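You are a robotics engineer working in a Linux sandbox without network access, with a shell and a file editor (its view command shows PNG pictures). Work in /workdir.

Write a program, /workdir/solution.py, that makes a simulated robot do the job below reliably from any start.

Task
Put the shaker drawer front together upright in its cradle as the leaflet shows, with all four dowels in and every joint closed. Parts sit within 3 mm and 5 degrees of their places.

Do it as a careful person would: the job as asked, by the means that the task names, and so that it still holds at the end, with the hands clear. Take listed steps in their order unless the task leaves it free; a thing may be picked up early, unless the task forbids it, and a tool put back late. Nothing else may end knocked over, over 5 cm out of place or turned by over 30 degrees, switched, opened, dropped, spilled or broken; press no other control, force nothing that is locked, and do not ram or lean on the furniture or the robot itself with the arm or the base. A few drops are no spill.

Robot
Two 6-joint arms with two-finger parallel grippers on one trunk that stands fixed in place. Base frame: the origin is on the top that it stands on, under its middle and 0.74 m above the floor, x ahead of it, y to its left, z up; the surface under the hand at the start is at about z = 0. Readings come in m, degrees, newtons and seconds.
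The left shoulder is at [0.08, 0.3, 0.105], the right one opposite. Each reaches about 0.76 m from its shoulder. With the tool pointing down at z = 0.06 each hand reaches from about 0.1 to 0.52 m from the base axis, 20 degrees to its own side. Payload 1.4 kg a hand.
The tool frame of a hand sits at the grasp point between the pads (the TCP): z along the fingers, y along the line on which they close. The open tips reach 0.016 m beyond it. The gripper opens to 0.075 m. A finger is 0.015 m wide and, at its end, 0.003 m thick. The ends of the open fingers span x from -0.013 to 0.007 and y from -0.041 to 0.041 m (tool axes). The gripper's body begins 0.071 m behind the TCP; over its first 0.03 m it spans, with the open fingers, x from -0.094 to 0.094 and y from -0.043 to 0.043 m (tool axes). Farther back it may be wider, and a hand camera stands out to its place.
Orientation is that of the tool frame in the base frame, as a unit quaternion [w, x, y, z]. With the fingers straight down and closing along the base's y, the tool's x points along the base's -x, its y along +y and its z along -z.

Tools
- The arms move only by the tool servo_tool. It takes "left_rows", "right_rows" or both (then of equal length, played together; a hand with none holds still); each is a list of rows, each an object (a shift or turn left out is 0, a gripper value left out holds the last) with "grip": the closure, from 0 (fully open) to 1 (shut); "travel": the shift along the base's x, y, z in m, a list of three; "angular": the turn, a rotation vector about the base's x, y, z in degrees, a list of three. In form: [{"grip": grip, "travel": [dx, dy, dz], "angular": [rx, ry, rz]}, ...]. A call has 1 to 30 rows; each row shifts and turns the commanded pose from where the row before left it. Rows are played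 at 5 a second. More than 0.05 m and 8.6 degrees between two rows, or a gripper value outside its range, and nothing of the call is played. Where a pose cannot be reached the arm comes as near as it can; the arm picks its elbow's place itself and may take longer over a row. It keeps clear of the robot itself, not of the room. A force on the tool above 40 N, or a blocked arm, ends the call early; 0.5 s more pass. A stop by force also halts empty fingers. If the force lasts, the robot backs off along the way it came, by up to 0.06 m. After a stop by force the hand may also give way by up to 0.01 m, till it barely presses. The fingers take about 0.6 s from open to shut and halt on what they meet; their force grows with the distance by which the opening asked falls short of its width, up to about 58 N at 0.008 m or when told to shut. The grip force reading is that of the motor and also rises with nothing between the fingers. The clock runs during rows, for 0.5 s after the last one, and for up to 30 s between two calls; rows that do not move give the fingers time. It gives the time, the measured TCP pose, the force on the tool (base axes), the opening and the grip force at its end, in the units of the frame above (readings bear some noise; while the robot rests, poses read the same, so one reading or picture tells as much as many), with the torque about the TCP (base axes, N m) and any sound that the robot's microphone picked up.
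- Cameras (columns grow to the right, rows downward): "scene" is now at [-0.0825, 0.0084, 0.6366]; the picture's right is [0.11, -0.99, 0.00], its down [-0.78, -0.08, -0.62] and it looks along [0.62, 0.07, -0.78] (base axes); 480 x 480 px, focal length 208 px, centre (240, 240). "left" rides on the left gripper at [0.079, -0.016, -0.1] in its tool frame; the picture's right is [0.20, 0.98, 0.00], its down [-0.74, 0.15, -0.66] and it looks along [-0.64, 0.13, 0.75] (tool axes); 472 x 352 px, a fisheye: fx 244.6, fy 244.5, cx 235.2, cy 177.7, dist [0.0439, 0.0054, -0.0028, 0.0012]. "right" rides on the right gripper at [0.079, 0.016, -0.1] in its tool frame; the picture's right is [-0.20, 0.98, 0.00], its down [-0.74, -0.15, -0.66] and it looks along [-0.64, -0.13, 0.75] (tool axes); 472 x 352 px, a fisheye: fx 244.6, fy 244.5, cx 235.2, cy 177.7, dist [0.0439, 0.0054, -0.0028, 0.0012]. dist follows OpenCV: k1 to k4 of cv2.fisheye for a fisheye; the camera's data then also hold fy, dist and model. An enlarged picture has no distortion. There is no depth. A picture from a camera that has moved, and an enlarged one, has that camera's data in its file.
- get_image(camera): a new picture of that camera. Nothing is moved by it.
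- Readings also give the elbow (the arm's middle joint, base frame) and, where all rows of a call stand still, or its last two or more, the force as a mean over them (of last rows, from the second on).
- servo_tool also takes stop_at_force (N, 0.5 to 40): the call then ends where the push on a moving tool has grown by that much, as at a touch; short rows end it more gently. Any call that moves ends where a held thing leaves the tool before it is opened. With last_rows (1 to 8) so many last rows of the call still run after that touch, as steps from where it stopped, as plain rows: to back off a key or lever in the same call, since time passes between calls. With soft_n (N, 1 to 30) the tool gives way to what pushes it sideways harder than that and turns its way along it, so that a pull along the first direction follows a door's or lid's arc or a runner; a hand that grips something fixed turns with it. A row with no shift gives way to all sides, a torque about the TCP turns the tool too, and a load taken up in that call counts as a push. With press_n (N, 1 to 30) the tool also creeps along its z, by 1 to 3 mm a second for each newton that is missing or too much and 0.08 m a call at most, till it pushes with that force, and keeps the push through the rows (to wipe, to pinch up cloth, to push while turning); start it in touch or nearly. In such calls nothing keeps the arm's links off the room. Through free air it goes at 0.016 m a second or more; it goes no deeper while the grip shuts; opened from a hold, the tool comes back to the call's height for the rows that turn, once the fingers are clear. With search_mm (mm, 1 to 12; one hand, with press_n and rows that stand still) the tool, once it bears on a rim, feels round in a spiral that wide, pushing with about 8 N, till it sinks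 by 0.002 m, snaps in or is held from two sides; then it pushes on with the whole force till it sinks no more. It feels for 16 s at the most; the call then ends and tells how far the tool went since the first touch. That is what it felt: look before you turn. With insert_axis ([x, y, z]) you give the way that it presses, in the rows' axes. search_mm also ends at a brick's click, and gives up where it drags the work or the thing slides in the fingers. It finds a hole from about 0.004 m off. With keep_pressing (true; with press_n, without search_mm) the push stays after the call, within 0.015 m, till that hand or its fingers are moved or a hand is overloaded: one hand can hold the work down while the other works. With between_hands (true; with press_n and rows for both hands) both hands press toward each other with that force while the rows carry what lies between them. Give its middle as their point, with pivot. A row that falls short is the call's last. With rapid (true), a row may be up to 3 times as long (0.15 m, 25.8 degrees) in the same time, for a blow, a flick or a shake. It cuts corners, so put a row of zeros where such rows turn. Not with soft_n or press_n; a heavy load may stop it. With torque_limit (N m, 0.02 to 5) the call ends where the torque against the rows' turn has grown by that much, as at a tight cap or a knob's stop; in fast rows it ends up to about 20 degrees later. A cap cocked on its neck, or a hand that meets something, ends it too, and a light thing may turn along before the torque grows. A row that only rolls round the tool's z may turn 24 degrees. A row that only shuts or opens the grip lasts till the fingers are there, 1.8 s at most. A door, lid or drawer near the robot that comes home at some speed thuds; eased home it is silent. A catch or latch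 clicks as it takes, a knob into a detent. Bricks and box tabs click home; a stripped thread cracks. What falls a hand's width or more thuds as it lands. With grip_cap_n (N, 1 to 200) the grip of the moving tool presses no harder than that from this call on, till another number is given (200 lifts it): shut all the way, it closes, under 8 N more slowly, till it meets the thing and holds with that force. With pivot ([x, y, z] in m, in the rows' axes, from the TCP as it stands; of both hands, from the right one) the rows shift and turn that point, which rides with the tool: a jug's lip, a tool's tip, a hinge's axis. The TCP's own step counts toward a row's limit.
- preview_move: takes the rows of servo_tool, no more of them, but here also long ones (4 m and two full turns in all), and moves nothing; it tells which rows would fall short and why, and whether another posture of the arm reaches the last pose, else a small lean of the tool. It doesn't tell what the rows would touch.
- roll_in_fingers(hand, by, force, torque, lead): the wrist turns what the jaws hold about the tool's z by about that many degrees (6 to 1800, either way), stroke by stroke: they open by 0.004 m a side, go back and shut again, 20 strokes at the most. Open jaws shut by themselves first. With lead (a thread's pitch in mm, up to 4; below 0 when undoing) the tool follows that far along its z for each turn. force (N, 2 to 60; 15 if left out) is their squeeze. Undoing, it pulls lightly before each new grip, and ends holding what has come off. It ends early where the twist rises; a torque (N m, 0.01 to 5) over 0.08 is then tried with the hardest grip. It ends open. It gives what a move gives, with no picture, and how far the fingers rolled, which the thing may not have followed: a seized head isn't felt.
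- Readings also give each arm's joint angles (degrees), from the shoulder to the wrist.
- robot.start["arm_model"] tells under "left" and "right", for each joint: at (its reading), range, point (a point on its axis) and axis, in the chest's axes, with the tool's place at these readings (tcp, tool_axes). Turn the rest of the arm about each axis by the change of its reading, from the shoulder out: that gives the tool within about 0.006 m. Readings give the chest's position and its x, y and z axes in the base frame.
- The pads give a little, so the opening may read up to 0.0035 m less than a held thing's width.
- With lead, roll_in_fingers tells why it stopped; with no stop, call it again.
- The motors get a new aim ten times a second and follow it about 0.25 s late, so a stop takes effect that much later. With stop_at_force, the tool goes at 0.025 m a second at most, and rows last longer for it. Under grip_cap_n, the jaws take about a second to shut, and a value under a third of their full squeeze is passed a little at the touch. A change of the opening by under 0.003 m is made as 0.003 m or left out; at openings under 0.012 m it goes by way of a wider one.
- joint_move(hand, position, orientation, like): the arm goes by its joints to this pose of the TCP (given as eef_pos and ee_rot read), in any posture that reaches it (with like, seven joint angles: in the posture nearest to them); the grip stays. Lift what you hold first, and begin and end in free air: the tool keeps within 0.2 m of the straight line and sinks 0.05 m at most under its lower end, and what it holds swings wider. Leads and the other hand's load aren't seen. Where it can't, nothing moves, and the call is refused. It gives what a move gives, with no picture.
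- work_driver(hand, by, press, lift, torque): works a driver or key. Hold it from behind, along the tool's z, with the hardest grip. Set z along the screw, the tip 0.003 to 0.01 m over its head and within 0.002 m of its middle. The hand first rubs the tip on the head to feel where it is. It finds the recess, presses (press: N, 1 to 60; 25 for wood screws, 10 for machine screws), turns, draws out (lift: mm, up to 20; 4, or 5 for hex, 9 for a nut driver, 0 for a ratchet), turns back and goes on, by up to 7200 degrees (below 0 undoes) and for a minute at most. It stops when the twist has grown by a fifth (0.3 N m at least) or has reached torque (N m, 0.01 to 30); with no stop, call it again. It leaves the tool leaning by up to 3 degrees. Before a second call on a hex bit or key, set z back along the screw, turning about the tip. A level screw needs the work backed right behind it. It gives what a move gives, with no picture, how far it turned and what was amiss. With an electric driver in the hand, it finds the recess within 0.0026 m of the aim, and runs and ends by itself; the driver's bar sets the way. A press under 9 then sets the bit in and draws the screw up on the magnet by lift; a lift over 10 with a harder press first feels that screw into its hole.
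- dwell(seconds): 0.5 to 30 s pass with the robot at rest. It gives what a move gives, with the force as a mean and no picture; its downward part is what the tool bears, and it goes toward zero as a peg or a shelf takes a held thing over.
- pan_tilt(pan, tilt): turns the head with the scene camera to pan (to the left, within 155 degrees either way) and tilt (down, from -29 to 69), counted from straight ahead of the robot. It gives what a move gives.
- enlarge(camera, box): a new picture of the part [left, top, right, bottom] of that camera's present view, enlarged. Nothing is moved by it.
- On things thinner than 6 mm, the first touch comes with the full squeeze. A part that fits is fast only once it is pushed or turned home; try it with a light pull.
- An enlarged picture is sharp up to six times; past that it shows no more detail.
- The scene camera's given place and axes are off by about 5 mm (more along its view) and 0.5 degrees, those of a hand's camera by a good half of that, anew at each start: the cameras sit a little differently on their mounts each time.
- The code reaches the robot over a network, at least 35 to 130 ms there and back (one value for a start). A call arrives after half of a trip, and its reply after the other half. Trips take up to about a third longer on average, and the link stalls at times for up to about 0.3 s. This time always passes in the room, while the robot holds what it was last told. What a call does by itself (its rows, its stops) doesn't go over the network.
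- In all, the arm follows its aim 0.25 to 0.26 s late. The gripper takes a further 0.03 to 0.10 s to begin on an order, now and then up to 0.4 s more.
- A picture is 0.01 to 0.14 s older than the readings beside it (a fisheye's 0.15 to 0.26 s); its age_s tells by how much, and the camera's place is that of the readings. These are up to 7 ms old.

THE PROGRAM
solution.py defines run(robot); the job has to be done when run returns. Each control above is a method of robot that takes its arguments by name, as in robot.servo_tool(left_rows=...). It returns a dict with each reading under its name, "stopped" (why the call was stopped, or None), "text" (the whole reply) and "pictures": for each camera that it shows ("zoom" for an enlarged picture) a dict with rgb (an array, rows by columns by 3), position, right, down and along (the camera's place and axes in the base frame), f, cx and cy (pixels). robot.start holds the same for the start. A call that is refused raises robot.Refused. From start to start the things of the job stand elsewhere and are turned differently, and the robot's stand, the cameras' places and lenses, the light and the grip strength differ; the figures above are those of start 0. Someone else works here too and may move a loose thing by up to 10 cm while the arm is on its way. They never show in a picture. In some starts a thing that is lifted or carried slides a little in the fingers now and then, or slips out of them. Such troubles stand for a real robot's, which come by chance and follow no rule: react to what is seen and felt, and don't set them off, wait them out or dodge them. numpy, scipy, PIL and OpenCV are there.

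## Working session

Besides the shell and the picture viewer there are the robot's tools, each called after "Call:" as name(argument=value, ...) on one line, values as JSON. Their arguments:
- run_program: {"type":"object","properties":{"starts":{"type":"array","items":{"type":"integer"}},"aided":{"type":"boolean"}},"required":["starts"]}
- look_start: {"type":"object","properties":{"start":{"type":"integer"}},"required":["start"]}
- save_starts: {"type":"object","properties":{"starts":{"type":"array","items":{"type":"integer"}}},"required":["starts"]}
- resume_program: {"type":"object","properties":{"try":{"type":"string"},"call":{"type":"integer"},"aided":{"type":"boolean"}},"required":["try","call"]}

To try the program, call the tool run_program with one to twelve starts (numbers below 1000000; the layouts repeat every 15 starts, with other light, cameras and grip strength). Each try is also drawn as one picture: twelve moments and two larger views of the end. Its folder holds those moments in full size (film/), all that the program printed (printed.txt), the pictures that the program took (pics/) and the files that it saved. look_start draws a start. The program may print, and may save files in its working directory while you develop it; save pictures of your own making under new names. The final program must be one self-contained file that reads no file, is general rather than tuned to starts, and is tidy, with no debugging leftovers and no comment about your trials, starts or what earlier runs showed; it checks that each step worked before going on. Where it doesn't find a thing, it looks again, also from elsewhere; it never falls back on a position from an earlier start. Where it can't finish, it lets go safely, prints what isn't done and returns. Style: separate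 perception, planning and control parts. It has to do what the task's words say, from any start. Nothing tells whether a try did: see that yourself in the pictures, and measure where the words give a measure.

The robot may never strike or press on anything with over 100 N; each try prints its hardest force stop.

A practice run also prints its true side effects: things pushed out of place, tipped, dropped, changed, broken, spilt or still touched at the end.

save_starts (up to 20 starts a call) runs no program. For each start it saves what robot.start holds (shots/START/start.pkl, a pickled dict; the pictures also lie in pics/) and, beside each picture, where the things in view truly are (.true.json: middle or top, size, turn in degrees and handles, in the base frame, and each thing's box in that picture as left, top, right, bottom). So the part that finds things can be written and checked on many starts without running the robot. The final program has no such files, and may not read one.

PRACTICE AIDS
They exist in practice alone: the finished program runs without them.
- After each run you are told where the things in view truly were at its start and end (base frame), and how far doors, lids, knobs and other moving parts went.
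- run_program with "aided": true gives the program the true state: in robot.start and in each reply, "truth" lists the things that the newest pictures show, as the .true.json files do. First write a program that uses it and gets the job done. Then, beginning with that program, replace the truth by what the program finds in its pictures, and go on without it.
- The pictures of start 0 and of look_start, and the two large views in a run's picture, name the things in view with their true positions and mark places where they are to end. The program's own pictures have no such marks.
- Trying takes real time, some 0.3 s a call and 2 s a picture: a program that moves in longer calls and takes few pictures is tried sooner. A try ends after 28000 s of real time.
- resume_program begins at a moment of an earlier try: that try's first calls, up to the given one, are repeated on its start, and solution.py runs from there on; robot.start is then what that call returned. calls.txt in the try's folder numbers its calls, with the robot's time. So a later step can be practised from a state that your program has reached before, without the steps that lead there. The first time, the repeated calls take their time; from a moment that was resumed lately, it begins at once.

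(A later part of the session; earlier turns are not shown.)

```bash
cd /workdir; cat src/a_geometry.py src/b_edges.py
```

```text
"""Assembles a shaker drawer front upright in its cradle.

The file has four parts: geometry (poses, part drawings, arm kinematics), perception (finding and
measuring parts in pictures), planning (grasps and free paths) and control (moves and job steps).
"""
import collections
import contextlib
import copy
import itertools
import math

import cv2
import numpy as np
from scipy import ndimage
from scipy.spatial import ConvexHull, cKDTree
from scipy.spatial.transform import Rotation

MM = 0.001
DEG = math.pi / 180
HANDS = ("left", "right")
UP = np.array([0.0, 0.0, 1.0])
STEP_UNITS = np.repeat([MM, DEG], 3)


# ======================================================================================
# Geometry: poses
# ======================================================================================

def unit(v):
    return v / np.linalg.norm(v, axis=-1, keepdims=True)


def rotation(vector):
    x, y, z = vector
    angle = math.sqrt(x * x + y * y + z * z)
    if angle < 1e-12:
        return np.eye(3)
    k = np.array([[0, -z, y], [z, 0, -x], [-y, x, 0]]) / angle
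    return np.eye(3) + math.sin(angle) * k + (1 - math.cos(angle)) * (k @ k)


def rotation_vector(R):
    return Rotation.from_matrix(R).as_rotvec()


def pose(R=None, p=None):
    T = np.eye(4)
    if R is not None:
        T[:3, :3] = R
    if p is not None:
        T[:3, 3] = p
    return T


def shift(x=0.0, y=0.0, z=0.0):
    return pose(None, (x, y, z))


def turn(x=0.0, y=0.0, z=0.0):
    return pose(rotation((x, y, z)))


def inverse(T):
    return pose(T[:3, :3].T, -T[:3, :3].T @ T[:3, 3])


def transform(T, points):
    return np.asarray(points) @ T[:3, :3].T + T[:3, 3]


def placed(poses, points):
    """The points as each of several poses carries them."""
    return points @ poses[:, :3, :3].transpose(0, 2, 1) + poses[:, None, :3, 3]


def nudged(T, step):
    """T moved by a (shift, rotation vector) step that is given in its own axes."""
    return T @ pose(rotation(step[3:]), step[:3])


def step_between(A, B):
    """The step for which nudged(A, step) is B."""
    D = inverse(A) @ B
    return np.r_[D[:3, 3], rotation_vector(D[:3, :3])]


def blend(A, B, share):
    return nudged(A, step_between(A, B) * share)


def heading(T):
    return math.atan2(T[1, 0], T[0, 0])


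def lean(T):
    """Angle between the z axis of T and the vertical."""
    return math.acos(min(1.0, max(-1.0, T[2, 2])))


def flat_pose(x, y, yaw, z=0.0):
    return shift(x, y, z) @ turn(z=yaw)


# ======================================================================================
# Geometry: solids and the drawings of the parts (drawn in mm, kept in m)
# ======================================================================================

class Solid:
    """A convex piece of one material: its corners, face planes and edges."""

    def __init__(self, corners, material):
        corners = np.asarray(corners, float)
        hull = ConvexHull(corners)
        _, first, face_of = np.unique(np.round(hull.equations * [1, 1, 1, 100], 4) + 0.0, axis=0,
                                      return_index=True, return_inverse=True)
        self.material = material
        self.corners = corners[hull.vertices]
        self.triangles = corners[hull.simplices]
        self.planes = hull.equations[first]
        ends, normals = [], []
        for i, (triangle, neighbours) in enumerate(zip(hull.simplices, hull.neighbors)):
            for k, j in enumerate(neighbours):
                if j > i and face_of[i] != face_of[j]:
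                    ends.append(corners[np.delete(triangle, k)])
                    normals.append([hull.equations[i, :3], hull.equations[j, :3]])
        self.edges = np.array(ends)
        self.edge_normals = np.array(normals)
        self.centre = (self.corners.min(0) + self.corners.max(0)) / 2
        self.half = self.corners.max(0) - self.centre
        self.radius = np.linalg.norm(self.corners - self.centre, axis=1).max()


class Shape:
    """Convex solids, the rims of the holes that are bored in them, and by how much their edges are rounded."""

    def __init__(self, solids, rims=(), rounding=0.0):
        self.solids, self.rounding = solids, rounding
        self.corners = np.vstack([s.corners for s in solids])
        self.low, self.high = self.corners.min(0), self.corners.max(0)
        self.material = solids[0].material
        self.edges = np.concatenate([s.edges for s in solids] + [r[0] for r in rims])
        self.edge_normals = np.concatenate([s.edge_normals for s in solids] + [r[1] for r in rims])
        self.is_rim = np.arange(len(self.edges)) >= sum(len(s.edges) for s in solids)
        self.is_short = np.linalg.norm(self.edges[:, 0] - self.edges[:, 1], axis=1) < 3 * MM
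        self._skins = {}

    def skin(self, spacing):
        """Points all over the surface, about `spacing` apart."""
        if spacing not in self._skins:
            points = [self.corners]
            for a, b, c in np.concatenate([s.triangles for s in self.solids]):
                n = math.ceil(2 * max(np.linalg.norm(v) for v in (b - a, c - a, c - b)) / spacing)
                u, v = np.array([(i, j) for i in range(n + 1) for j in range(n + 1 - i)]).T[..., None] / n
                points.append(a + u * (b - a) + v * (c - a))
            points = np.vstack(points)
            tree, taken, kept = cKDTree(points), np.zeros(len(points), bool), []
            for i, point in enumerate(points):
                if not taken[i]:
                    kept.append(point)
                    taken[tree.query_ball_point(point, 0.75 * spacing)] = True
            self._skins[spacing] = np.array(kept)
        return self._skins[spacing]


def box_corners(xs, ys, zs):
    return np.array(list(itertools.product(xs, ys, zs)), float) * MM


def box(xs, ys, zs, material):
    return Solid(box_corners(xs, ys, zs), material)


def loft(material, *layers):
    """The convex solid through rectangular layers, each given as (xs, ys, zs)."""
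    return Solid(np.vstack([box_corners(*layer) for layer in layers]), material)


def ring(x, y, z, radius, count=20):
    a = np.arange(count) * 2 * math.pi / count
    return np.c_[x + radius * np.cos(a), y + radius * np.sin(a), np.full(count, z)] * MM


def hole_rim(x, z, facing, groove=0.0):
    points = ring(x, 0, z, 5.06, 24)
    edges = np.stack([points, np.roll(points, -1, 0)], 1)
    edges = edges[np.abs(edges.mean(1)[:, 1]) > groove * MM]
    inward = unit(np.array([x, 0, z]) * MM - edges.mean(1))
    return edges, np.stack([np.tile([0, 0, facing], (len(edges), 1)), inward], 1)


def tenon(x0, x1, end):
    return loft("wood", ((x0, x1), (-2.9, 2.9), (end * 45, end * 52)),
                ((x0 + 0.9, x1 - 0.9), (-2.0, 2.0), (end * 53,)))


SIDES = (-1, 1)
CRADLE_FLOOR = 11.8


def draw_cradle():
    solids = [box((-215, 215), (-40, 40), (0, CRADLE_FLOOR), "brown")]
    for e in SIDES:
        solids += [loft("brown", ((e * 85, e * 155), (f * 9.9, f * 27.8), (CRADLE_FLOOR, 29.6)),
                        ((e * 85, e * 155), (f * 12.9, f * 27.8), (33.6,))) for f in SIDES]
        solids.append(loft("brown", ((e * 190.8, e * 208.8), (-25, 25), (CRADLE_FLOOR, 29.6)),
                           ((e * 193.8, e * 208.8), (-25, 25), (33.6,))))
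    return Shape(solids)


def draw_rail():
    lips = [box((-190, 190), (f * 3.3, f * 9.5), (16, 25), "wood") for f in SIDES]
    return Shape([box((-190, 190), (-9.5, 9.5), (-25, 16), "wood")] + lips,
                 [hole_rim(e * 165, 25, 1, groove=3.6) for e in SIDES])


def draw_stile():
    lips = [box((16, 25), (f * 3.3, f * 9.5), (-45, 45), "wood") for f in SIDES]
    tenons = [tenon(x0, x1, e) for e in SIDES for x0, x1 in ((-25, -7.5), (7.5, 15.5))]
    return Shape([box((-25, 16), (-9.5, 9.5), (-45, 45), "wood")] + lips + tenons,
                 [hole_rim(0, e * 45, e) for e in SIDES])


def draw_muntin():
    lips = [box((e * 11, e * 20), (f * 3.3, f * 9.5), (-45, 45), "wood") for e in SIDES for f in SIDES]
    return Shape([box((-11, 11), (-9.5, 9.5), (-45, 45), "wood")] + lips + [tenon(-10.3, 10.3, e) for e in SIDES])


def draw_finger(side):
    """One finger, with its pad on y = 0."""
    knee = [(3.2, 0, -16), (3.2, 7.1, -16), (-30, 0, -16), (-28, 6, -16)]
    tip = [(3.2, 0, 10.5), (2.8, 2.6, 10.8), (-8, 0, 10.5), (-8, 2.6, 10.8)]
    root = [(4.5, 2.5, -52), (5, 22.5, -52), (-58, 2, -52), (-58, 22.5, -52)]
    return Shape([Solid(np.array(corners) * [1, side, 1] * MM, "robot") for corners in (tip + knee, knee + root)]
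                 + [loft("robot", ((-62, 5), (side * 2.5, side * 22.5), (-52,)),
                         ((-92, 8), (side * 4, side * 24), (-60, -75)))])


CRADLE, RAIL, STILE, MUNTIN = draw_cradle(), draw_rail(), draw_stile(), draw_muntin()
PANEL = Shape([box((-68.3, 68.3), (-2.9, 2.9), (-53, 53), "panel")], rounding=0.8 * MM)
DOWEL = Shape([Solid(np.vstack([ring(0, 0, e * z, r) for e in SIDES for z, r in ((16.95, 4.76), (19.05, 3.3))]),
                     "dowel")])
STILE_HOLDER = Shape([box((-125, 125), (-35, 35), (0, 19), "brown")])
PANEL_HOLDER = Shape([box((-80, 80), (-65, 65), (0, 25), "brown")])
DOWEL_HOLDER = Shape([box((-80, 80), (-30, 30), (0, 19), "brown")])
LEAFLET = Shape([box((-210, 210), (-1, 1), (-151, 151), "paper")])
FINGERS = {side: draw_finger(side) for side in SIDES}
PALM = Shape([box((-94, 14), (-46, 46), (-95, -71), "robot"), box((-76, -12), (-32, 32), (-200, -95), "robot")])


# ======================================================================================
# Geometry: the kinematics of an arm
# ======================================================================================

def about(axis, angles):
    """Rotation matrices about the x (0), y (1) or z (2) axis for an array of angles."""
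    R = np.zeros(np.shape(angles) + (3, 3))
    i, j = (axis + 1) % 3, (axis + 2) % 3
    R[..., axis, axis] = 1
    R[..., i, i] = R[..., j, j] = np.cos(angles)
    R[..., j, i] = np.sin(angles)
    R[..., i, j] = -R[..., j, i]
    return R


class Chain:
    """Closed-form kinematics. The joints are swing, shoulder, elbow, wrist pitch, wrist yaw and roll."""

    def __init__(self, model, chest):
        points, at = np.array(model["point"]) + chest, np.radians(model["at"])
        roll_axis = unit(np.array(model["axis"][6]))
        wrist = points[6] + roll_axis * ((points[5] - points[6]) @ roll_axis)
        forearm = points[4] - points[3]
        self.base = np.r_[points[0][:2], points[1][2]]
        self.shoulder_offset = np.linalg.norm(points[1] - self.base)
        self.lengths = np.linalg.norm([points[3] - points[1], forearm, wrist - points[4]], axis=1)
        self.elbow_kink = at[1] + at[3] - math.acos(unit(forearm)[2])
        self.tool = np.array(model["tool_axes"]) @ (np.array(model["tcp"]) + chest - wrist) * [1, 0, 1]
        limits = np.radians(model["range"])[[0, 1, 3, 4, 5, 6]]
        limits[0] = np.array([-1, 1]) * np.abs(limits[0]).min()
        limits[4] -= limits[4].mean()
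        self.low, self.high = limits.T

    def joints_at(self, q):
        """Places of the shoulder, the elbow and the two wrist joints."""
        pitch = np.stack([q[..., 1], q[..., 1] + q[..., 2] - self.elbow_kink, q[..., 1:4].sum(-1)], -1)
        start = np.zeros(q.shape[:-1] + (1,))
        out = np.concatenate([start, self.lengths * np.sin(pitch)], -1).cumsum(-1) + self.shoulder_offset
        up = np.concatenate([start, self.lengths * np.cos(pitch)], -1).cumsum(-1)
        return self.base + np.stack([out * np.cos(q[..., :1]), out * np.sin(q[..., :1]), up], -1)

    def forward(self, q):
        R = about(2, q[..., 0]) @ about(1, q[..., 1:4].sum(-1)) @ about(0, -q[..., 4]) @ about(2, q[..., 5])
        T = np.zeros(q.shape[:-1] + (4, 4))
        T[..., :3, :3], T[..., :3, 3], T[..., 3, 3] = R, self.joints_at(q)[..., 3, :] + R @ self.tool, 1
        return T

    def solve(self, T):
        """Joint angles for tool poses; their margin is negative where a pose is out of reach."""
        R = T[..., :3, :3]
        wrist = T[..., :3, 3] - R @ self.tool - self.base
        swing = np.arctan2(wrist[..., 1], wrist[..., 0])
        local = about(2, -swing) @ R
        pitch = np.arctan2(local[..., 0, 2], local[..., 2, 2]) % (2 * math.pi)
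        yaw = np.arcsin(np.clip(local[..., 1, 2], -1, 1))
        roll = np.arctan2(local[..., 1, 0], local[..., 1, 1])
        upper, fore, link = self.lengths
        out = np.hypot(wrist[..., 0], wrist[..., 1]) - self.shoulder_offset - link * np.sin(pitch)
        up = wrist[..., 2] - link * np.cos(pitch)
        cosine = (out ** 2 + up ** 2 - upper ** 2 - fore ** 2) / (2 * upper * fore)
        bend = np.arccos(np.clip(cosine, -1, 1))
        shoulder = np.arctan2(out, up) - np.arctan2(fore * np.sin(bend), upper + fore * np.cos(bend))
        elbow = bend + self.elbow_kink
        return np.stack([swing, shoulder, elbow, pitch - shoulder - elbow, yaw, roll], -1)

    def jacobian(self, q):
        """Steps of the tool, in its own axes, per radian of each joint."""
        T = self.forward(q)
        return np.array([step_between(T, moved) for moved in self.forward(q + 1e-5 * np.eye(6))]).T / 1e-5

    def weight_torques(self, q):
        """About how hard the arm's own weight turns each joint, in N m."""
        postures = q + 1e-4 * np.vstack([np.zeros(6), np.eye(6)])
        gripper = self.forward(postures)[:, 2] @ [-0.035, 0.0, -0.1, 1.0]
        energy = self.joints_at(postures)[..., 2] @ [0.0, 10.0, 8.0, 4.0] + 7.0 * gripper
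        return (energy[0] - energy[1:]) / 1e-4

    def force_torques(self, q, force, point=(0.0, 0.0, 0.0)):
        """How hard a force, in the world's axes, on a point of the tool turns each joint, in N m."""
        work = (self.forward(q + 1e-4 * np.vstack([np.zeros(6), np.eye(6)]))[:, :3] @ np.r_[point, 1.0]) @ force
        return (work[1:] - work[0]) / 1e-4

    def margin(self, q):
        """Angle left to the nearest joint limit or to a stretched or locked posture."""
        room = np.minimum(q - self.low, self.high - q).min(-1)
        room = np.minimum(room, (q[..., 2] - self.elbow_kink - 12 * DEG) / 2)
        return np.minimum(room, 80 * DEG - np.abs(q[..., 4]))
from a_geometry import *
# ======================================================================================
# Perception: pictures, and fitting the drawings to the edges in them
# ======================================================================================

# A tint is log red/green, log blue/green and, with little weight, log brightness. These are the
# tints of each material's upright and level faces, less that of the table.
TINTS = {"table": ((0.0, 0.0, -0.08), (0.0, 0.0, 0.0)),
         "wood": ((0.28, -0.17, 0.0), (0.21, -0.05, 0.12)),
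         "brown": ((0.38, -0.18, -0.14), (0.38, -0.13, -0.03)),
         "dowel": ((0.51, -0.37, -0.06), (0.38, -0.18, 0.08)),
         "panel": ((0.18, 0.06, -0.04), (0.17, 0.06, 0.05)),
         "paper": ((0.16, 0.06, 0.06), (0.16, 0.06, 0.11)),
         "robot": ((0.17, 0.08, -0.2), (0.17, 0.08, -0.15)),
< truncated lines 351-449 >
..._centre) ** 2 < solid.radius ** 2)
            if not len(near):
                continue
            slope = along[near] @ solid.planes[:, :3].T
            slope[np.abs(slope) < 1e-12] = 1e-12
            reach = -(solid.planes[:, :3] @ start + solid.planes[:, 3]) / slope
            entering = np.where(slope < 0, reach, -np.inf)
            face, enter = entering.argmax(1), entering.max(1)
            hit = (enter < np.where(slope > 0, reach, np.inf).min(1)) & (enter > 0) & (enter < distance[near])
            rays = near[hit]
            distance[rays], material[rays], owner[rays] = enter[hit], MATERIALS.index(solid.material), index
            normal[rays] = solid.planes[face[hit], :3] @ T[:3, :3].T
    return distance, material, normal, owner


class Outline:
    """Points on those edges of a body that a picture should show, and the change of tint across each."""

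    def __init__(self, picture, body, scene, spacing=7.0, gap=2.5):
        self.picture, self.body = picture, body
        eye = picture.frame.T[:3, 3]
        points, tangents, edge, share = self._spread(body.shape, transform(inverse(body.T), eye), spacing)
        self.points, self.tangents, self.edge, self.share = points, tangents, edge, share
        self.contrast, self.trust = np.zeros((len(points), 3)), np.ones(len(points))
        self.is_clear = np.zeros(len(points), bool)
        pixels, normals = self.in_picture()
        inside = picture.contains(pixels, 4.0) & (self.local()[:, 2] > 0.02)
        self._keep(inside)
        pixels, normals = pixels[inside], normals[inside]
        if not len(pixels):
            return
        offsets = np.array([-gap, -0.3, 0.0, 0.3, gap])
        probes = pixels[:, None] + offsets[:, None] * normals[:, None]
        rays = picture.rays(probes.reshape(-1, 2))
        distance, material, surface, _ = (a.reshape((len(pixels), 5) + a.shape[1:]) for a in cast(eye, rays, scene))
        hits = rays.reshape(-1, 5, 3) * distance[..., None]

        def same_face(i, j):
            return ((material[:, i] == material[:, j]) & ((surface[:, i] * surface[:, j]).sum(1) > 0.9)
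                    & (np.abs(((hits[:, i] - hits[:, j]) * surface[:, i]).sum(1)) < 0.5 * MM))

        seen = distance[:, 2] > np.linalg.norm(self.local(), axis=1) - 0.3 * MM
        distinct = ~same_face(1, 3) | body.shape.is_rim[self.edge]
        is_round = material == MATERIALS.index("dowel")
        alone = ((same_face(0, 1) | is_round[:, :2].all(1)) & (same_face(3, 4) | is_round[:, 3:].all(1)))
        boundary = (material[:, 1] != material[:, 3]) & (material[:, 0] == material[:, 1]) & (material[:, 3] == material[:, 4])
        tints = TINT_TABLE[material, (surface[..., 2] > 0.6).astype(int)]
        self.contrast = (tints[:, 3] - tints[:, 1]) * (material[:, 3] != material[:, 1])[:, None]
        self.trust = np.where(alone, 1.0, 0.15)
        self.is_clear = (np.linalg.norm(self.contrast, axis=1) > CLEAR_CUT) & (material != ROOM).all(1)
        unscreened = (material != ROBOT).all(1) | ((body.shape.material == "robot") & boundary)
        self._keep(seen & distinct & (alone | boundary) & unscreened)

    def _spread(self, shape, eye, spacing):
        ends, normals = shape.edges, shape.edge_normals
        facing = np.einsum("ekj,ej->ek", normals, eye - ends.mean(1)) > 0
        sharp = (((normals[:, 0] * normals[:, 1]).sum(1) < 0.82)
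                 & (shape.rounding * self.picture.focal[0] < 2 * np.linalg.norm(eye - ends.mean(1), axis=1)))
        wanted = np.where(shape.is_rim, facing[:, 0], (facing[:, 0] != facing[:, 1]) | (facing.all(1) & sharp))
        edge = np.flatnonzero(wanted)
        a, b = ends[edge, 0], ends[edge, 1]
        span = np.arccos(np.clip((unit(a - eye) * unit(b - eye)).sum(1), -1, 1)) * self.picture.focal[0]
        counts = np.where(span > 1.0, np.clip(np.maximum(span / spacing, np.minimum(span / 3, 4)), 1, 300), 0).astype(int)
        share = np.concatenate([(np.arange(n) + 0.5) / n for n in counts] + [[]])
        edge = np.repeat(edge, counts)
        a, b = ends[edge, 0], ends[edge, 1]
        return a + share[:, None] * (b - a), unit(b - a), edge, share

    def _keep(self, mask):
        for name in ("points", "tangents", "edge", "share", "contrast", "trust", "is_clear"):
            setattr(self, name, getattr(self, name)[mask])

    def local(self):
        return transform(inverse(self.picture.frame.T) @ self.body.T, self.points)

    def in_picture(self):
        """Where the points fall in the picture, and the edge normals there."""
        relative = inverse(self.picture.frame.T) @ self.body.T
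        local = transform(relative, self.points)
        pixels = self.picture.pixels(local)
        along = self.picture.pixels(local + 1e-4 * self.tangents @ relative[:3, :3].T) - pixels
        return pixels, unit(np.c_[-along[:, 1], along[:, 0]] + 1e-12)

    def match(self, reach):
        """Looks across each point, up to `reach` pixels away, for the edge that it stands for."""
        pixels, normals = self.in_picture()
        self.normals, self.found, self.weight = normals, pixels, np.zeros(len(pixels))
        if not len(pixels):
            return
        stride, blur = (0.5, 0.6) if reach < 7 else (1.0, 1.2)
        offsets = np.arange(-math.ceil(reach / stride) - 3, math.ceil(reach / stride) + 4) * stride
        sideways = np.c_[normals[:, 1], -normals[:, 0]][:, None] * 1.5
        line = pixels[:, None] + offsets[:, None] * normals[:, None]
        profile = sum(self.picture.colours(line + k * sideways, blur) for k in (-1, 0, 1)) / 3
        before, after = profile[:, :-4], profile[:, 4:]
        offsets = offsets[2:-2]
        strength = np.linalg.norm(after - before, axis=2)
        size = np.linalg.norm(self.contrast, axis=1, keepdims=True)
        agreement = ((tint_of(after) - tint_of(before)) * self.contrast[:, None]).sum(2) / np.maximum(size, CLEAR_CUT) ** 2
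        relative = strength / (np.linalg.norm(after + before, axis=2) / 2 + 40)
        merit = np.where(size > CLEAR_CUT, np.clip(agreement / 0.35, 0, 1), 0.6 * np.clip(relative / 0.09, 0, 1) * (reach < 7))
        peak = np.zeros_like(strength, bool)
        peak[:, 1:-1] = (strength[:, 1:-1] >= strength[:, :-2]) & (strength[:, 1:-1] > strength[:, 2:])
        merit = merit * peak * (relative > 0.025) * self.picture.contains(line[:, 2:-2], 1.5)
        best = (merit * np.sqrt(relative) * np.exp(-0.5 * (offsets / (0.7 * reach)) ** 2))[:, 1:-1].argmax(1) + 1
        rows = np.arange(len(pixels))
        left, middle, right = (strength[rows, best + k] for k in (-1, 0, 1))
        vertex = np.clip(0.5 * (left - right) / np.minimum(left - 2 * middle + right, -1e-6), -0.5, 0.5)
        self.found = pixels + (offsets[best] + vertex * stride)[:, None] * normals
        self.weight = np.where(merit[rows, best] > 0.25, merit[rows, best], 0.0) * (self.trust if reach < 7 else 1.0)

    def merits(self, poses):
        """Roughly how many of the points lie on an edge of the picture with the body in each of these poses."""
        picture = self.picture
        gap = max(2.5, 1.2 * MM * picture.focal[0] / np.median(np.linalg.norm(self.local(), axis=1)))
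        pixels, across = picture.project(placed(poses, self.points)), gap * self.in_picture()[1]
        before, after = (picture.colours(pixels + e * across, round(gap / 1.6)) for e in SIDES)
        size = np.maximum(np.linalg.norm(self.contrast, axis=1), CLEAR_CUT)
        agreement = ((tint_of(after) - tint_of(before)) * self.contrast).sum(2) / size ** 2
        relative = np.linalg.norm(after - before, axis=2) / (np.linalg.norm(after + before, axis=2) / 2 + 40)
        merit = np.where(self.is_clear, np.clip(agreement / 0.7, -1, 1), 0.5 * np.clip(relative / 0.15, 0, 1))
        return (merit * picture.contains(pixels)).sum(1)

    def misses(self):
        return ((self.picture.pixels(self.local()) - self.found) * self.normals).sum(1)

    def slopes(self):
        """How the misses change with a step of the camera's frame and of the body's frame."""
        local = self.local()
        base = self.picture.pixels(local)
        gradient = np.stack([((self.picture.pixels(local + 1e-6 * axis) - base) * self.normals).sum(1) / 1e-6
                             for axis in np.eye(3)], 1)
        in_frame = gradient @ (inverse(self.picture.frame.T) @ self.body.frame.T)[:3, :3]
        on_frame = transform(self.body.offset, self.points)
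        return -np.c_[gradient, np.cross(local, gradient)], np.c_[in_frame, np.cross(on_frame, in_frame)]

    def variances(self):
        """Variance of each miss. The points of one edge share the drawing's error, so they count less."""
        group = np.where(self.body.shape.is_short[self.edge], 0, self.edge + 1)
        fellows = np.bincount(group)[group]
        drawing = 0.1 * MM * self.picture.focal[0] / np.linalg.norm(self.local(), axis=1)
        return 0.4 ** 2 + 0.5 * fellows * (0.25 ** 2 + drawing ** 2)

    def hits(self):
        """Which points have an edge of the picture right under them."""
        return (self.weight > 0) & (np.abs(self.misses()) < 1.2)


def spread(shifts, turns):
    """Covariance of a pose from standard deviations in mm and degrees, along and about its own axes."""
    return np.diag(np.r_[np.broadcast_to(shifts, 3) * MM, np.broadcast_to(turns, 3) * DEG] ** 2)


def carried(T):
    """Matrix that turns a step of one frame into the step of a frame that rides on it at T."""
    Rt = T[:3, :3].T
    return np.block([[Rt, Rt @ np.cross(np.eye(3), T[:3, 3]).T], [np.zeros((3, 3)), Rt]])


class Tie:
    """The belief that a frame stands at `expected`, in the axes of the frame `base` or of the world."""

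    def __init__(self, frame, covariance, base=None, expected=None):
        self.frame, self.base, self.information = frame, base, np.linalg.inv(covariance)
        self.expected = self.actual() if expected is None else expected

    def actual(self):
        return self.frame.T if self.base is None else inverse(self.base.T) @ self.frame.T


class Fit:
    """Moves the tied frames until the outlines of the bodies lie on the edges in the pictures."""

    def __init__(self, views, scene, ties):
        self.views, self.scene, self.ties = views, scene, ties
        self.frames = list(dict.fromkeys(tie.frame for tie in ties))
        self.outlines, self.information = [], None

    def run(self, reaches=(14, 8, 5, 3, 2)):
        for reach in reaches:
            outlines = (Outline(picture, body, self.scene) for picture, bodies in self.views for body in bodies)
            self.outlines = [outline for outline in outlines if len(outline.points)]
            for outline in self.outlines:
                outline.match(reach)
            for _ in range(3):
                self._improve(max(reach / 2.5, 0.8))
        return self

    def _columns(self, count, *slopes):
        J = np.zeros((count, 6 * len(self.frames)))
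        for frame, slope in slopes:
            if frame in self.frames:
                first = 6 * self.frames.index(frame)
                J[:, first:first + 6] += slope
        return J

    def _improve(self, tolerance):
        H, g = 0.0, 0.0
        for tie in self.ties:
            J = self._columns(6, (tie.frame, np.eye(6)), (tie.base, -carried(tie.actual())))
            H = H + J.T @ tie.information @ J
            g = g - J.T @ tie.information @ step_between(tie.expected, tie.actual())
        for outline in self.outlines:
            misses = outline.misses()
            weight = outline.weight / (1 + (misses / tolerance) ** 2) ** 2 / outline.variances()
            J = self._columns(len(misses), *zip((outline.picture.frame, outline.body.frame), outline.slopes()))
            H, g = H + J.T @ (J * weight[:, None]), g - J.T @ (weight * misses)
        self.information = H
        for frame, step in zip(self.frames, np.linalg.solve(H, g).reshape(-1, 6)):
            frame.T = nudged(frame.T, step)

    def covariance(self, frame, base=None):
        """Uncertainty of a frame, in the world or as seen from another frame."""
        relative = frame.T if base is None else inverse(base.T) @ frame.T
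        J = self._columns(6, (frame, np.eye(6)), (base, -carried(relative)))
        return J @ np.linalg.solve(self.information, J.T)

    def support(self, body=None, picture=None):
        """The share of the clear-cut edge points that were found, and their number."""
        hits = [o.hits()[o.is_clear] for o in self.outlines if body in (None, o.body) and picture in (None, o.picture)]
        hits = np.concatenate(hits + [[]])
        return hits.sum() / (len(hits) + 1), len(hits)

    def evidence(self):
        """Edge points that were found, less those that were not."""
        return sum((o.trust * np.where(o.hits(), np.minimum(o.weight / o.trust / 0.6, 1.0), -0.7)).sum()
                   for o in self.outlines)


def best_shift(picture, bodies, scene, reach):
    """The bodies' middle in the picture, and the shift in pixels that lays their outlines best on its edges."""
    pixels, normals, contrast = np.zeros((0, 2)), np.zeros((0, 2)), np.zeros((0, 3))
    for outline in (Outline(picture, body, scene) for body in bodies):
        if len(outline.points):
            pixels, normals, contrast = (np.vstack([old, new[outline.is_clear]]) for old, new in zip(
                (pixels, normals, contrast), outline.in_picture() + (outline.contrast,)))
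    if len(pixels) < 8:
        return picture.centre, np.zeros(2)
    steps = np.arange(-reach, reach + 1, 2.0)
    shifts = np.stack(np.meshgrid(steps, steps), -1).reshape(-1, 2)
    at, across = pixels[:, None] + shifts, 3 * normals[:, None]
    change = tint_of(picture.colours(at + across, 2.0)) - tint_of(picture.colours(at - across, 2.0))
    agreement = (change * contrast[:, None]).sum(2) / (contrast ** 2).sum(1)[:, None]
    merit = (np.clip(agreement, -0.7, 0.7) * picture.contains(at)).mean(0)
    return pixels.mean(0), shifts[(merit - 0.03 * (shifts ** 2).sum(1) / reach ** 2).argmax()]


def mosaic(wide, tiles, scale):
    """One picture, `scale` times the size of the wide one, with the enlarged tiles pasted in."""
    data = dict(wide, f=wide["f"] * scale, cx=wide["cx"] * scale, cy=wide["cy"] * scale)
    data["rgb"] = cv2.resize(np.asarray(wide["rgb"]), None, fx=scale, fy=scale, interpolation=cv2.INTER_CUBIC)
    for tile in tiles:
        k = data["f"] / tile["f"]
        placing = np.array([[k, 0, data["cx"] - 0.5 - k * (tile["cx"] - 0.5)],
                            [0, k, data["cy"] - 0.5 - k * (tile["cy"] - 0.5)]])
        pasted = data["rgb"].copy()
        cv2.warpAffine(np.asarray(tile["rgb"]), placing, pasted.shape[1::-1], pasted, cv2.INTER_LINEAR,
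                       cv2.BORDER_TRANSPARENT)
        covered = (pasted != data["rgb"]).any(2)
        exposure = data["rgb"][covered].mean(0) / pasted[covered].mean(0)
        data["rgb"][covered] = np.minimum(pasted[covered] * exposure + 0.5, 255)
    return data
```

```bash
cd /workdir; cat src/c_search.py src/d_world.py
```

```text
from b_edges import *
# ======================================================================================
# Perception: searching the table for things whose place is not known
# ======================================================================================

WORK_AREA = np.array([[-0.3, -1.1], [0.95, 1.1]])
TINT_SPREAD = np.array([0.04, 0.05, 0.06], np.float32)


def grid_over(area, spacing):
    xs, ys = (np.arange(low, high, spacing) for low, high in area.T)
    return np.stack(np.meshgrid(xs, ys, indexing="ij"), -1)


class TableMap:
    """How likely each pixel of a picture is to show each material, and how far the table reaches."""

    def __init__(self, picture, table=None):
        self.picture = picture
        tints = tint_of(cv2.GaussianBlur(picture.rgb.astype(np.float32), (0, 0), 1.0))
        grid = grid_over(WORK_AREA, 0.01)
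        grid = np.dstack([grid, np.zeros(grid.shape[:2])])
        samples = self._lookup(tints, grid[(grid[..., 0] > 0.1) & (np.abs(grid[..., 1]) < 0.5)], np.nan)
        tints -= np.median(samples[samples[:, 0] < np.nanpercentile(samples[:, 0], 20) + 0.06], axis=0)
        distances = np.array([np.min([(((tints - tint) / TINT_SPREAD) ** 2).sum(-1) for tint in pair], axis=0)
                              for pair in TINT_TABLE[:ROOM].astype(np.float32)])
        distances[TABLE] *= 0.4
        likelihood = np.exp(-0.5 * (distances - distances.min(0)))
        self.maps = dict(zip(MATERIALS, likelihood / likelihood.sum(0)))
        self.maps["panel"] = self.maps["paper"] = self.maps["panel"] + self.maps["paper"]
        self.table = self._bounds(grid) if table is None else table

    def _bounds(self, grid):
        patches, _ = ndimage.label(ndimage.binary_opening(self.at("table", grid) > 0.5, np.ones((3, 3))))
        top = grid[(patches > 0) & (np.bincount(patches.ravel())[patches] > 60)][:, :2]
        return np.percentile(top, (0.5, 99.5), axis=0) + [[-0.01], [0.01]]

    def _lookup(self, image, points, outside):
        pixels = self.picture.project(points)
        inside = self.picture.contains(pixels)
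        columns, rows = np.moveaxis(np.where(inside[..., None], pixels, 0).astype(int), -1, 0)
        values = image[rows, columns]
        values[~inside] = outside
        return values

    def at(self, material, points):
        return self._lookup(self.maps[material], points, 0.0)

    def explain(self, shape, T):
        """Takes the pixels of a known thing out of the search."""
        pixels = self.picture.project(transform(T, shape.skin(0.03)))
        outline = cv2.convexHull((pixels - 0.5).round().astype(np.int32))
        for material, likelihood in self.maps.items():
            if material != "table":
                cv2.fillConvexPoly(likelihood, outline, 0.0)

    def merits(self, shape, attitude, places):
        """How well the box around a shape matches the picture at each (x, y, yaw), from 0 to 1."""
        middle, half = (shape.low + shape.high) / 2, (shape.high - shape.low) / 2
        signs, faces, lengths = [], [], []
        for axis, a, b in itertools.product(range(3), SIDES, SIDES):
            count = 1 + int(half[axis] / 0.035)
            for along in (np.arange(count) + 0.5) / count * 2 - 1:
                signs.append(np.roll([along, a, b], axis))
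                faces.append(((axis + 1) % 3 + 3 * (a > 0), (axis + 2) % 3 + 3 * (b > 0)))
                lengths.append(half[axis] / count)
        signs, faces = np.array(signs), np.array(faces)
        yaws = about(2, places[:, 2])
        R = yaws @ attitude[:3, :3]
        centres = yaws @ transform(attitude, middle) + places * [1, 1, 0]
        eye = np.einsum("nji,nj->ni", R, self.picture.frame.T[:3, 3] - centres)
        facing = np.c_[eye < -half, eye > half]
        weights = (facing[:, faces[:, 0]] != facing[:, faces[:, 1]]) * lengths

        def seen(material, points):
            return self.at(material, centres[:, None] + points @ R.transpose(0, 2, 1))

        inner, outer = signs * np.maximum(half - 4 * MM, 0.3 * half), signs * (half + 6 * MM)
        rim = seen(shape.material, inner) * (1 - seen(shape.material, outer)) * (0.4 + 0.6 * seen("table", outer))
        filled = seen(shape.material, inner[::3] * 0.5).mean(1)
        return 0.8 * (rim * weights).sum(1) / weights.sum(1) + 0.2 * filled

    def find(self, shape, attitude, contents, yaws):
        """The best pose on the table, and its merit, for a shape that rests in the given attitude.

        `contents` lists what stands in it, as shapes with their poses in the shape's axes."""
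        def merits_of(places):
            own = np.concatenate([self.merits(shape, attitude, chunk)
                                  for chunk in np.array_split(places, len(places) // 4000 + 1)])
            best = np.argsort(-own)[:3000]
            if contents:
                held = np.mean([self.merits(part, attitude @ at, places[best]) for part, at in contents], axis=0)
                return places[best], np.sqrt(own[best] * held)
            return places[best], own[best]

        size = np.linalg.norm(shape.high - shape.low)
        spacing, turn_step = np.clip(size / 25, 3 * MM, 12 * MM), min(0.025 / size, 15 * DEG)
        grid = grid_over(self.table + [[0.03], [-0.03]], spacing).reshape(-1, 2)
        middle = np.c_[grid, np.full(len(grid), transform(attitude, (shape.low + shape.high) / 2)[2])]
        likely = sum(self.at(material, middle) for material in {shape.material, *(p.material for p, _ in contents)})
        grid = grid[likely > 0.4]
        if not len(grid):
            return attitude, 0.0
        places, merits = merits_of(np.vstack([np.c_[grid, np.full(len(grid), yaw)]
                                              for yaw in np.arange(*yaws, turn_step)]))
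        steps = np.array(list(itertools.product((-1, 0, 1), repeat=3))) * (spacing, spacing, turn_step)
        for scale in (0.5, 0.3, 0.15):
            places, merits = merits_of((places[np.argsort(-merits)[:25], None] + scale * steps).reshape(-1, 3))
        return flat_pose(*places[merits.argmax()]) @ attitude, merits.max()
from c_search import *
# ======================================================================================
# Perception: what is known of where everything is
# ======================================================================================

HALF_X, HALF_Y, HALF_Z = turn(x=math.pi), turn(y=math.pi), turn(z=math.pi)
CONTENTS = {STILE_HOLDER: [("stile", STILE, shift(-0.085, 0, 0.064)), ("muntin", MUNTIN, shift(0, 0, 0.064)),
                           ("stile", STILE, shift(0.085, 0, 0.064) @ HALF_Z)],
            PANEL_HOLDER: [("panel", PANEL, shift(0, e * 0.042, 0.0604)) for e in SIDES],
            DOWEL_HOLDER: [("dowel", DOWEL, shift(x * MM, 0, 0.025)) for x in (-60, -20, 20, 60)]}
LOOK_ALIKES = {RAIL: (HALF_X,), STILE: (HALF_Z,)}  # turns that move nothing but the groove
WELL_SEEN, UNSEEN = 0.5, 0.25  # shares of an outline that are found where a thing is there, and where it is gone
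ENOUGH_POINTS = 12  # of an outline, to tell the one from the other

# How far a part in the work may be from its place, along and about its own axes, in mm and degrees.
PLAY = {RAIL: (0.8, 0.4, 20, 0.3, 3, 0.15), STILE: (0.7, 0.5, 20, 0.3, 0.5, 1), MUNTIN: (30, 0.5, 20, 0.3, 0.5, 2),
        PANEL: (3, 0.5, 100, 0.4, 3, 0.3), DOWEL: (0.8, 0.6, 20, 1, 1, 5)}
DOWEL_ROOM = 2 * MM  # by which a dowel goes deeper than half its length


class Placement(Frame):
    """A frame with the belief of how it stands on a base frame or, without one, in the world.

    `slack` is the uncertainty that comes on top from one look to the next, and `doubt` is how far the
    frame may be off when the pictures speak against the belief. Both are given in the frame's own axes."""

    def __init__(self, relative, covariance, slack, base=None, doubt=np.zeros((6, 6))):
        self.relative, self.covariance, self.slack, self.base, self.doubt = relative, covariance, slack, base, doubt
        self.predict()

    def ride(self):
        self.T = self.relative if self.base is None else self.base.T @ self.relative

    def predict(self):
        if self.base is not None:
            self.base.predict()
        self.ride()
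        return self.T

    def tie(self):
        return Tie(self, self.covariance + self.slack, self.base, self.relative)

    def confined(self, relative):
        """The nearest pose that the frame can have."""
        return relative

    def put(self, T):
        self.relative = self.confined(T if self.base is None else inverse(self.base.T) @ T)
        self.ride()

    def learn(self, fit):
        self.covariance = fit.covariance(self, self.base)
        self.put(self.T)

    def move_to(self, relative):
        self.relative, self.covariance = relative, self.covariance + 0.1 * self.doubt
        self.ride()

    def redefine(self, change):
        """Puts the frame at `change` in its former axes, as for a turn that leaves a part looking the same."""
        self.relative = self.relative @ change
        self.covariance, self.slack, self.doubt = seen_from(change, self.covariance, self.slack, self.doubt)
        self.ride()


class Seating(Placement):
    """The placement of a part in the work, whose joints leave it little play."""

    def __init__(self, relative, nominal, play, base):
        self.nominal, self.play = nominal, np.array(play) * STEP_UNITS
        covariance = np.diag(np.minimum(self.play, (2.5, 1, 0.6, 1, 0.5, 1) * STEP_UNITS) ** 2)
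        doubt = np.diag(np.minimum(self.play, (8, 1, play[2] / 3, 1, 1.5, 1) * STEP_UNITS) ** 2)
        super().__init__(self.confined(relative, 1.0), covariance, 0.02 * covariance, base, doubt)

    def confined(self, relative, leeway=2.0):
        T = nudged(self.nominal, np.clip(step_between(self.nominal, relative), -leeway * self.play, leeway * self.play))
        T[2, 3] = max(T[2, 3], self.nominal[2, 3] - DOWEL_ROOM)
        return T


def seen_from(T, *covariances):
    """Covariances of a frame, put into the axes of a frame that rides on it at T."""
    return [carried(T) @ covariance @ carried(T).T for covariance in covariances]


class ToolPlacement(Placement):
    """Where a tool truly is for given joint readings: a Kalman filter over the errors of the arm.

    Its state is an offset and a give under load for each joint, a shift of the arm's foot, and a
    further error of each joint that changes as the arm moves."""

    STEADY = np.r_[np.array([1.2, 1.2, 1.2, 2, 2, 2]) * DEG, np.array([0, 0.15, 0.2, 0.8, 0.8, 0.8]) * DEG,
                   np.array([7, 7, 3]) * MM]
    USUAL_GIVE = 0.07 * DEG  # of shoulder and elbow, for each N m
    WANDER = np.array([0.25, 0.25, 0.3, 0.5, 0.5, 0.5]) * DEG

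    def __init__(self, chain, q):
        self.nominal, self.chain, self.q, self.base = chain, copy.copy(chain), q, None
        self.state, self.errors = np.zeros(21), np.diag(np.r_[self.STEADY, self.WANDER] ** 2)
        self.state[7:9], self.push = self.USUAL_GIVE, 0.0
        self.predict()

    def _mixing(self, q):
        load = self.chain.weight_torques(q) + self.chain.force_torques(q, self.push * UP)
        return np.hstack([np.eye(6), np.diag(load), np.zeros((6, 3)), np.eye(6)])

    def joint_errors(self, q):
        return self._mixing(q) @ self.state

    def pose_at(self, q):
        return self.chain.forward(q + self.joint_errors(q))

    def readings_for(self, posture):
        """The joint readings at which the arm truly has this posture."""
        return posture - self.joint_errors(posture - self.joint_errors(posture))

    def moved_to(self, q):
        kept = np.r_[np.ones(15), np.full(6, math.exp(-np.linalg.norm(q - self.q) / (60 * DEG)))]
        self.state, self.q = self.state * kept, q
        self.errors = self.errors * np.outer(kept, kept) + np.diag(np.r_[self.STEADY, self.WANDER] ** 2 * (1 - kept ** 2))
        self.loosen(0.15)

    def loosen(self, share):
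        """Allows for a change in the arm that its readings do not show, as from a load or a push."""
        now = np.diag(self.errors)[15:]
        self.errors[15:, 15:] += np.diag((share * self.WANDER) ** 2 * np.maximum(1 - now / (2 * self.WANDER) ** 2, 0))

    def predict(self):
        self.T = self.pose_at(self.q)
        return self.T

    def _slope(self):
        H = self.chain.jacobian(self.q + self.joint_errors(self.q)) @ self._mixing(self.q)
        H[:3, 12:15] = self.T[:3, :3].T
        return H

    def tie(self):
        H = self._slope()
        return Tie(self, H @ self.errors @ H.T + spread(0.05, 0.02), None, self.pose_at(self.q))

    def learn(self, fit):
        H = self._slope()
        expected = H @ self.errors @ H.T + spread(0.05, 0.02)
        gain = self.errors @ H.T @ np.linalg.inv(expected)
        for _ in range(2):
            self.state = self.state + gain @ step_between(self.pose_at(self.q), self.T)
            self.chain.base = self.nominal.base + self.state[12:15]
        self.errors = self.errors - gain @ (expected - fit.covariance(self)) @ gain.T
        off = self.joint_errors(self.q)
        self.chain.low, self.chain.high = self.nominal.low + np.maximum(off, 0), self.nominal.high + np.minimum(off, 0)


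class Thing(Body):
    """A body of the job. `support` is the thing or arm that it rests in, or None for the table.

    `seen` is the share of its outline that the last telling pictures bore out, and `home` is where it was found."""

    def __init__(self, name, shape):
        super().__init__(name, shape, None)
        self.support, self.home, self.seen = None, None, 1.0

    def stand(self, T):
        covariance, slack, doubt = seen_from(pose(T[:3, :3]), spread((10, 10, 0.2), (0.2, 0.2, 5)),
                                             spread((0.2, 0.2, 0), (0, 0, 0.05)), spread((8, 8, 0), (0, 0, 4)))
        lengthwise = spread((35 if self.shape is RAIL else 0, 0, 0), 0)
        self.frame, self.support = Placement(T, covariance, slack, None, doubt + lengthwise), None

    def rest_in(self, holder, relative):
        self.frame = Placement(relative, spread((0.7, 0.5, 0.3), (1.5, 1.0, 1.0)), spread(0.1, 0.15), holder.frame,
                               spread((2, 2, 5), 2.5))
        self.support = holder

    def sit_in(self, cradle, nominal):
        self.frame = Seating(inverse(cradle.T) @ self.frame.predict(), nominal, PLAY[self.shape], cradle.frame)
        self.support = cradle

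    def ride_on(self, arm):
        """The fingers centre a part and square it up. It can still slide along their pads and turn between them."""
        relative = inverse(arm.T) @ self.T
        closing = relative[1, :3]
        squared = closing * [1, 1, 0] if self.shape is DOWEL else closing * (np.abs(closing) == np.abs(closing).max())
        relative = pose(rotation(np.cross(relative[:3, :3] @ unit(squared), [0, 1, 0]))) @ relative
        relative[1, 3] = 0.0
        covariance, slack, doubt = seen_from(relative, spread((1.2, 0.3, 1.2), (0.5, 2, 0.5)),
                                             spread((0.2, 0.04, 0.2), (0.08, 0.3, 0.08)),
                                             spread((8, 0.1, 9), (0.2, 6, 0.2)))
        self.frame, self.support = Placement(relative, covariance, slack, arm.tool, doubt), arm


class World:
    """The things of the job."""

    def __init__(self):
        self.leaflet, self.cradle = Thing("leaflet", LEAFLET), Thing("cradle", CRADLE)
        self.holders = [Thing(name, shape) for name, shape in (
            ("stile holder", STILE_HOLDER), ("panel holder", PANEL_HOLDER), ("dowel holder", DOWEL_HOLDER))]
        self.parts = [Thing("rail", RAIL) for _ in range(2)]
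        for holder in self.holders:
            for name, shape, _ in CONTENTS[holder.shape]:
                self.parts.append(Thing(name, shape))
                self.parts[-1].support = holder
        self.everything = [self.leaflet, self.cradle] + self.parts[:2] + self.holders + self.parts[2:]
        self.table, self.table_top = None, None

    def set_table(self, bounds):
        self.table = bounds
        self.table_top = Body("table", Shape([box(*bounds.T / MM, (-20, 0), "table")]), Frame(np.eye(4)))

    def things(self):
        """The things whose place is known, each with its pose brought up to date."""
        known = [thing for thing in self.everything if thing.frame is not None]
        for thing in known:
            if isinstance(thing.support, Thing):
                thing.frame.base = thing.support.frame
            thing.frame.predict()
        return known

    def contents(self, holder):
        return [part for part in self.parts if part.support is holder]

    def misplaced(self):
        """The things that the pictures do not show where they should be, but for those that go with another."""
        gone = [thing for thing in self.everything if thing.support is None and (not thing.frame or thing.seen < WELL_SEEN)]
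        return gone + [part for part in self.parts
                       if isinstance(part.support, Thing) and part.support not in gone and part.seen < UNSEEN]


class Sighting:
    """Brings the beliefs into line with pictures that were all taken while nothing moved."""

    def __init__(self, world, robot_bodies, pictures):
        self.things, self.pictures, self.last = world.things(), list(pictures), None
        self.scene = self.things + robot_bodies + [world.table_top]
        for picture in self.pictures:
            picture.frame.predict()

    def fit(self, bodies, reaches):
        views = [(picture, [body for body in bodies if shows(picture, body)]) for picture in self.pictures]
        frames = [picture.frame for picture in self.pictures] + [body.frame for _, shown in views for body in shown]
        for frame in frames:
            if frame.base is not None and frame.base not in frames:
                frames.append(frame.base)
        self.last = Fit(views, self.scene, [frame.tie() for frame in dict.fromkeys(frames)]).run(reaches)
        for thing in self.things:
            if thing.frame not in frames:
                thing.frame.ride()

    def doubtful(self):
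        """The things that the pictures should show clearly, and do not show where the last fit has them."""
        supports = [(thing, *self.last.support(thing)) for thing in self.things]
        return [thing for thing, share, count in supports if count >= ENOUGH_POINTS and share < WELL_SEEN]

    def try_poses(self, thing, poses, looseness, margin, reaches=(6, 3, 2)):
        """Moves the thing to the best of these poses, each refined by a fit, if the pictures bear that one
        out better by `margin` than the pose that the thing is believed to have. Tells whether they did."""
        frame, believed, results = thing.frame, thing.frame.relative, []
        frame.ride()
        for T, extra in [(frame.T, 0.0)] + [(T, looseness) for T in poses]:
            frame.put(T)
            tie = Tie(frame, frame.covariance + frame.slack + extra, frame.base)
            fit = Fit([(picture, [thing]) for picture in self.pictures], self.scene, [tie]).run(reaches)
            results.append((fit.evidence(), tie.actual()))
        evidence, relative = max(results[1:], key=lambda result: result[0])
        is_better = evidence > results[0][0] + margin + 0.05 * abs(evidence)
        frame.relative = relative if is_better else believed
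        frame.covariance = frame.covariance + is_better * looseness
        for moved in [thing] + [other for other in self.things if other.support is thing]:
            moved.frame.ride()
        return is_better

    def search_near(self, thing):
        """Looks for a thing all around its believed pose, in ever closer samples. Tells whether it had moved."""
        frame, random = thing.frame, np.random.default_rng(0)
        frame.ride()
        outlines = [o for o in (Outline(picture, thing, self.scene, 10.0) for picture in self.pictures) if len(o.points)]
        if not outlines:
            return False
        along_axes = np.diag(np.sqrt(np.diag(frame.doubt)))[:3]
        steps, straight = np.zeros((1, 6)), (np.linspace(-3, 3, 140)[:, None, None] * along_axes).reshape(-1, 6)
        for scale, count in ((1.0, 1300), (0.3, 600), (0.1, 300)):
            offsets = scale * random.multivariate_normal(np.zeros(6), frame.doubt, count)
            steps = np.vstack([steps, steps[random.integers(len(steps), size=count)] + offsets] + [straight] * (scale == 1))
            poses = np.tile(np.eye(4), (len(steps), 1, 1))
            poses[:, :3, :3], poses[:, :3, 3] = Rotation.from_rotvec(steps[:, 3:]).as_matrix(), steps[:, :3]
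            oddness = (steps @ np.linalg.pinv(frame.doubt) * steps).sum(1)
            best = np.argsort(0.5 * oddness - sum(outline.merits(frame.T @ poses) for outline in outlines))[:12]
            steps, poses = steps[best], frame.T @ poses[best]
        return self.try_poses(thing, poses[::5], 0.1 * frame.doubt, 8)

    def settle(self, extra_bodies=()):
        """Searches for the things that do not fit, leaves out those that still do not, and learns from the rest."""
        bodies = self.things + list(extra_bodies)
        suspects = self.doubtful()
        if suspects:
            self.fit([body for body in bodies if body not in suspects], (4, 2))
            for thing in suspects:
                self.search_near(thing)
            self.fit(bodies, (4, 3, 2))
            suspects = self.doubtful()
        for thing in self.things:
            share, count = self.last.support(thing)
            if count >= ENOUGH_POINTS:
                thing.seen = share
        if suspects:
            self.fit([body for body in bodies if body not in suspects], (3, 2))
        self.accept()

    def accept(self):
        for frame in self.last.frames:
            frame.learn(self.last)


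def shows(picture, body):
    """Whether a body lies in a picture, at least in part, and large enough to be measured."""
    local = transform(inverse(picture.frame.T) @ body.T, body.shape.skin(0.03))
    pixels = picture.pixels(local[local[:, 2] > 0.02])
    return picture.contains(pixels).sum() > 0 and np.ptp(pixels, axis=0).max() > 14
```

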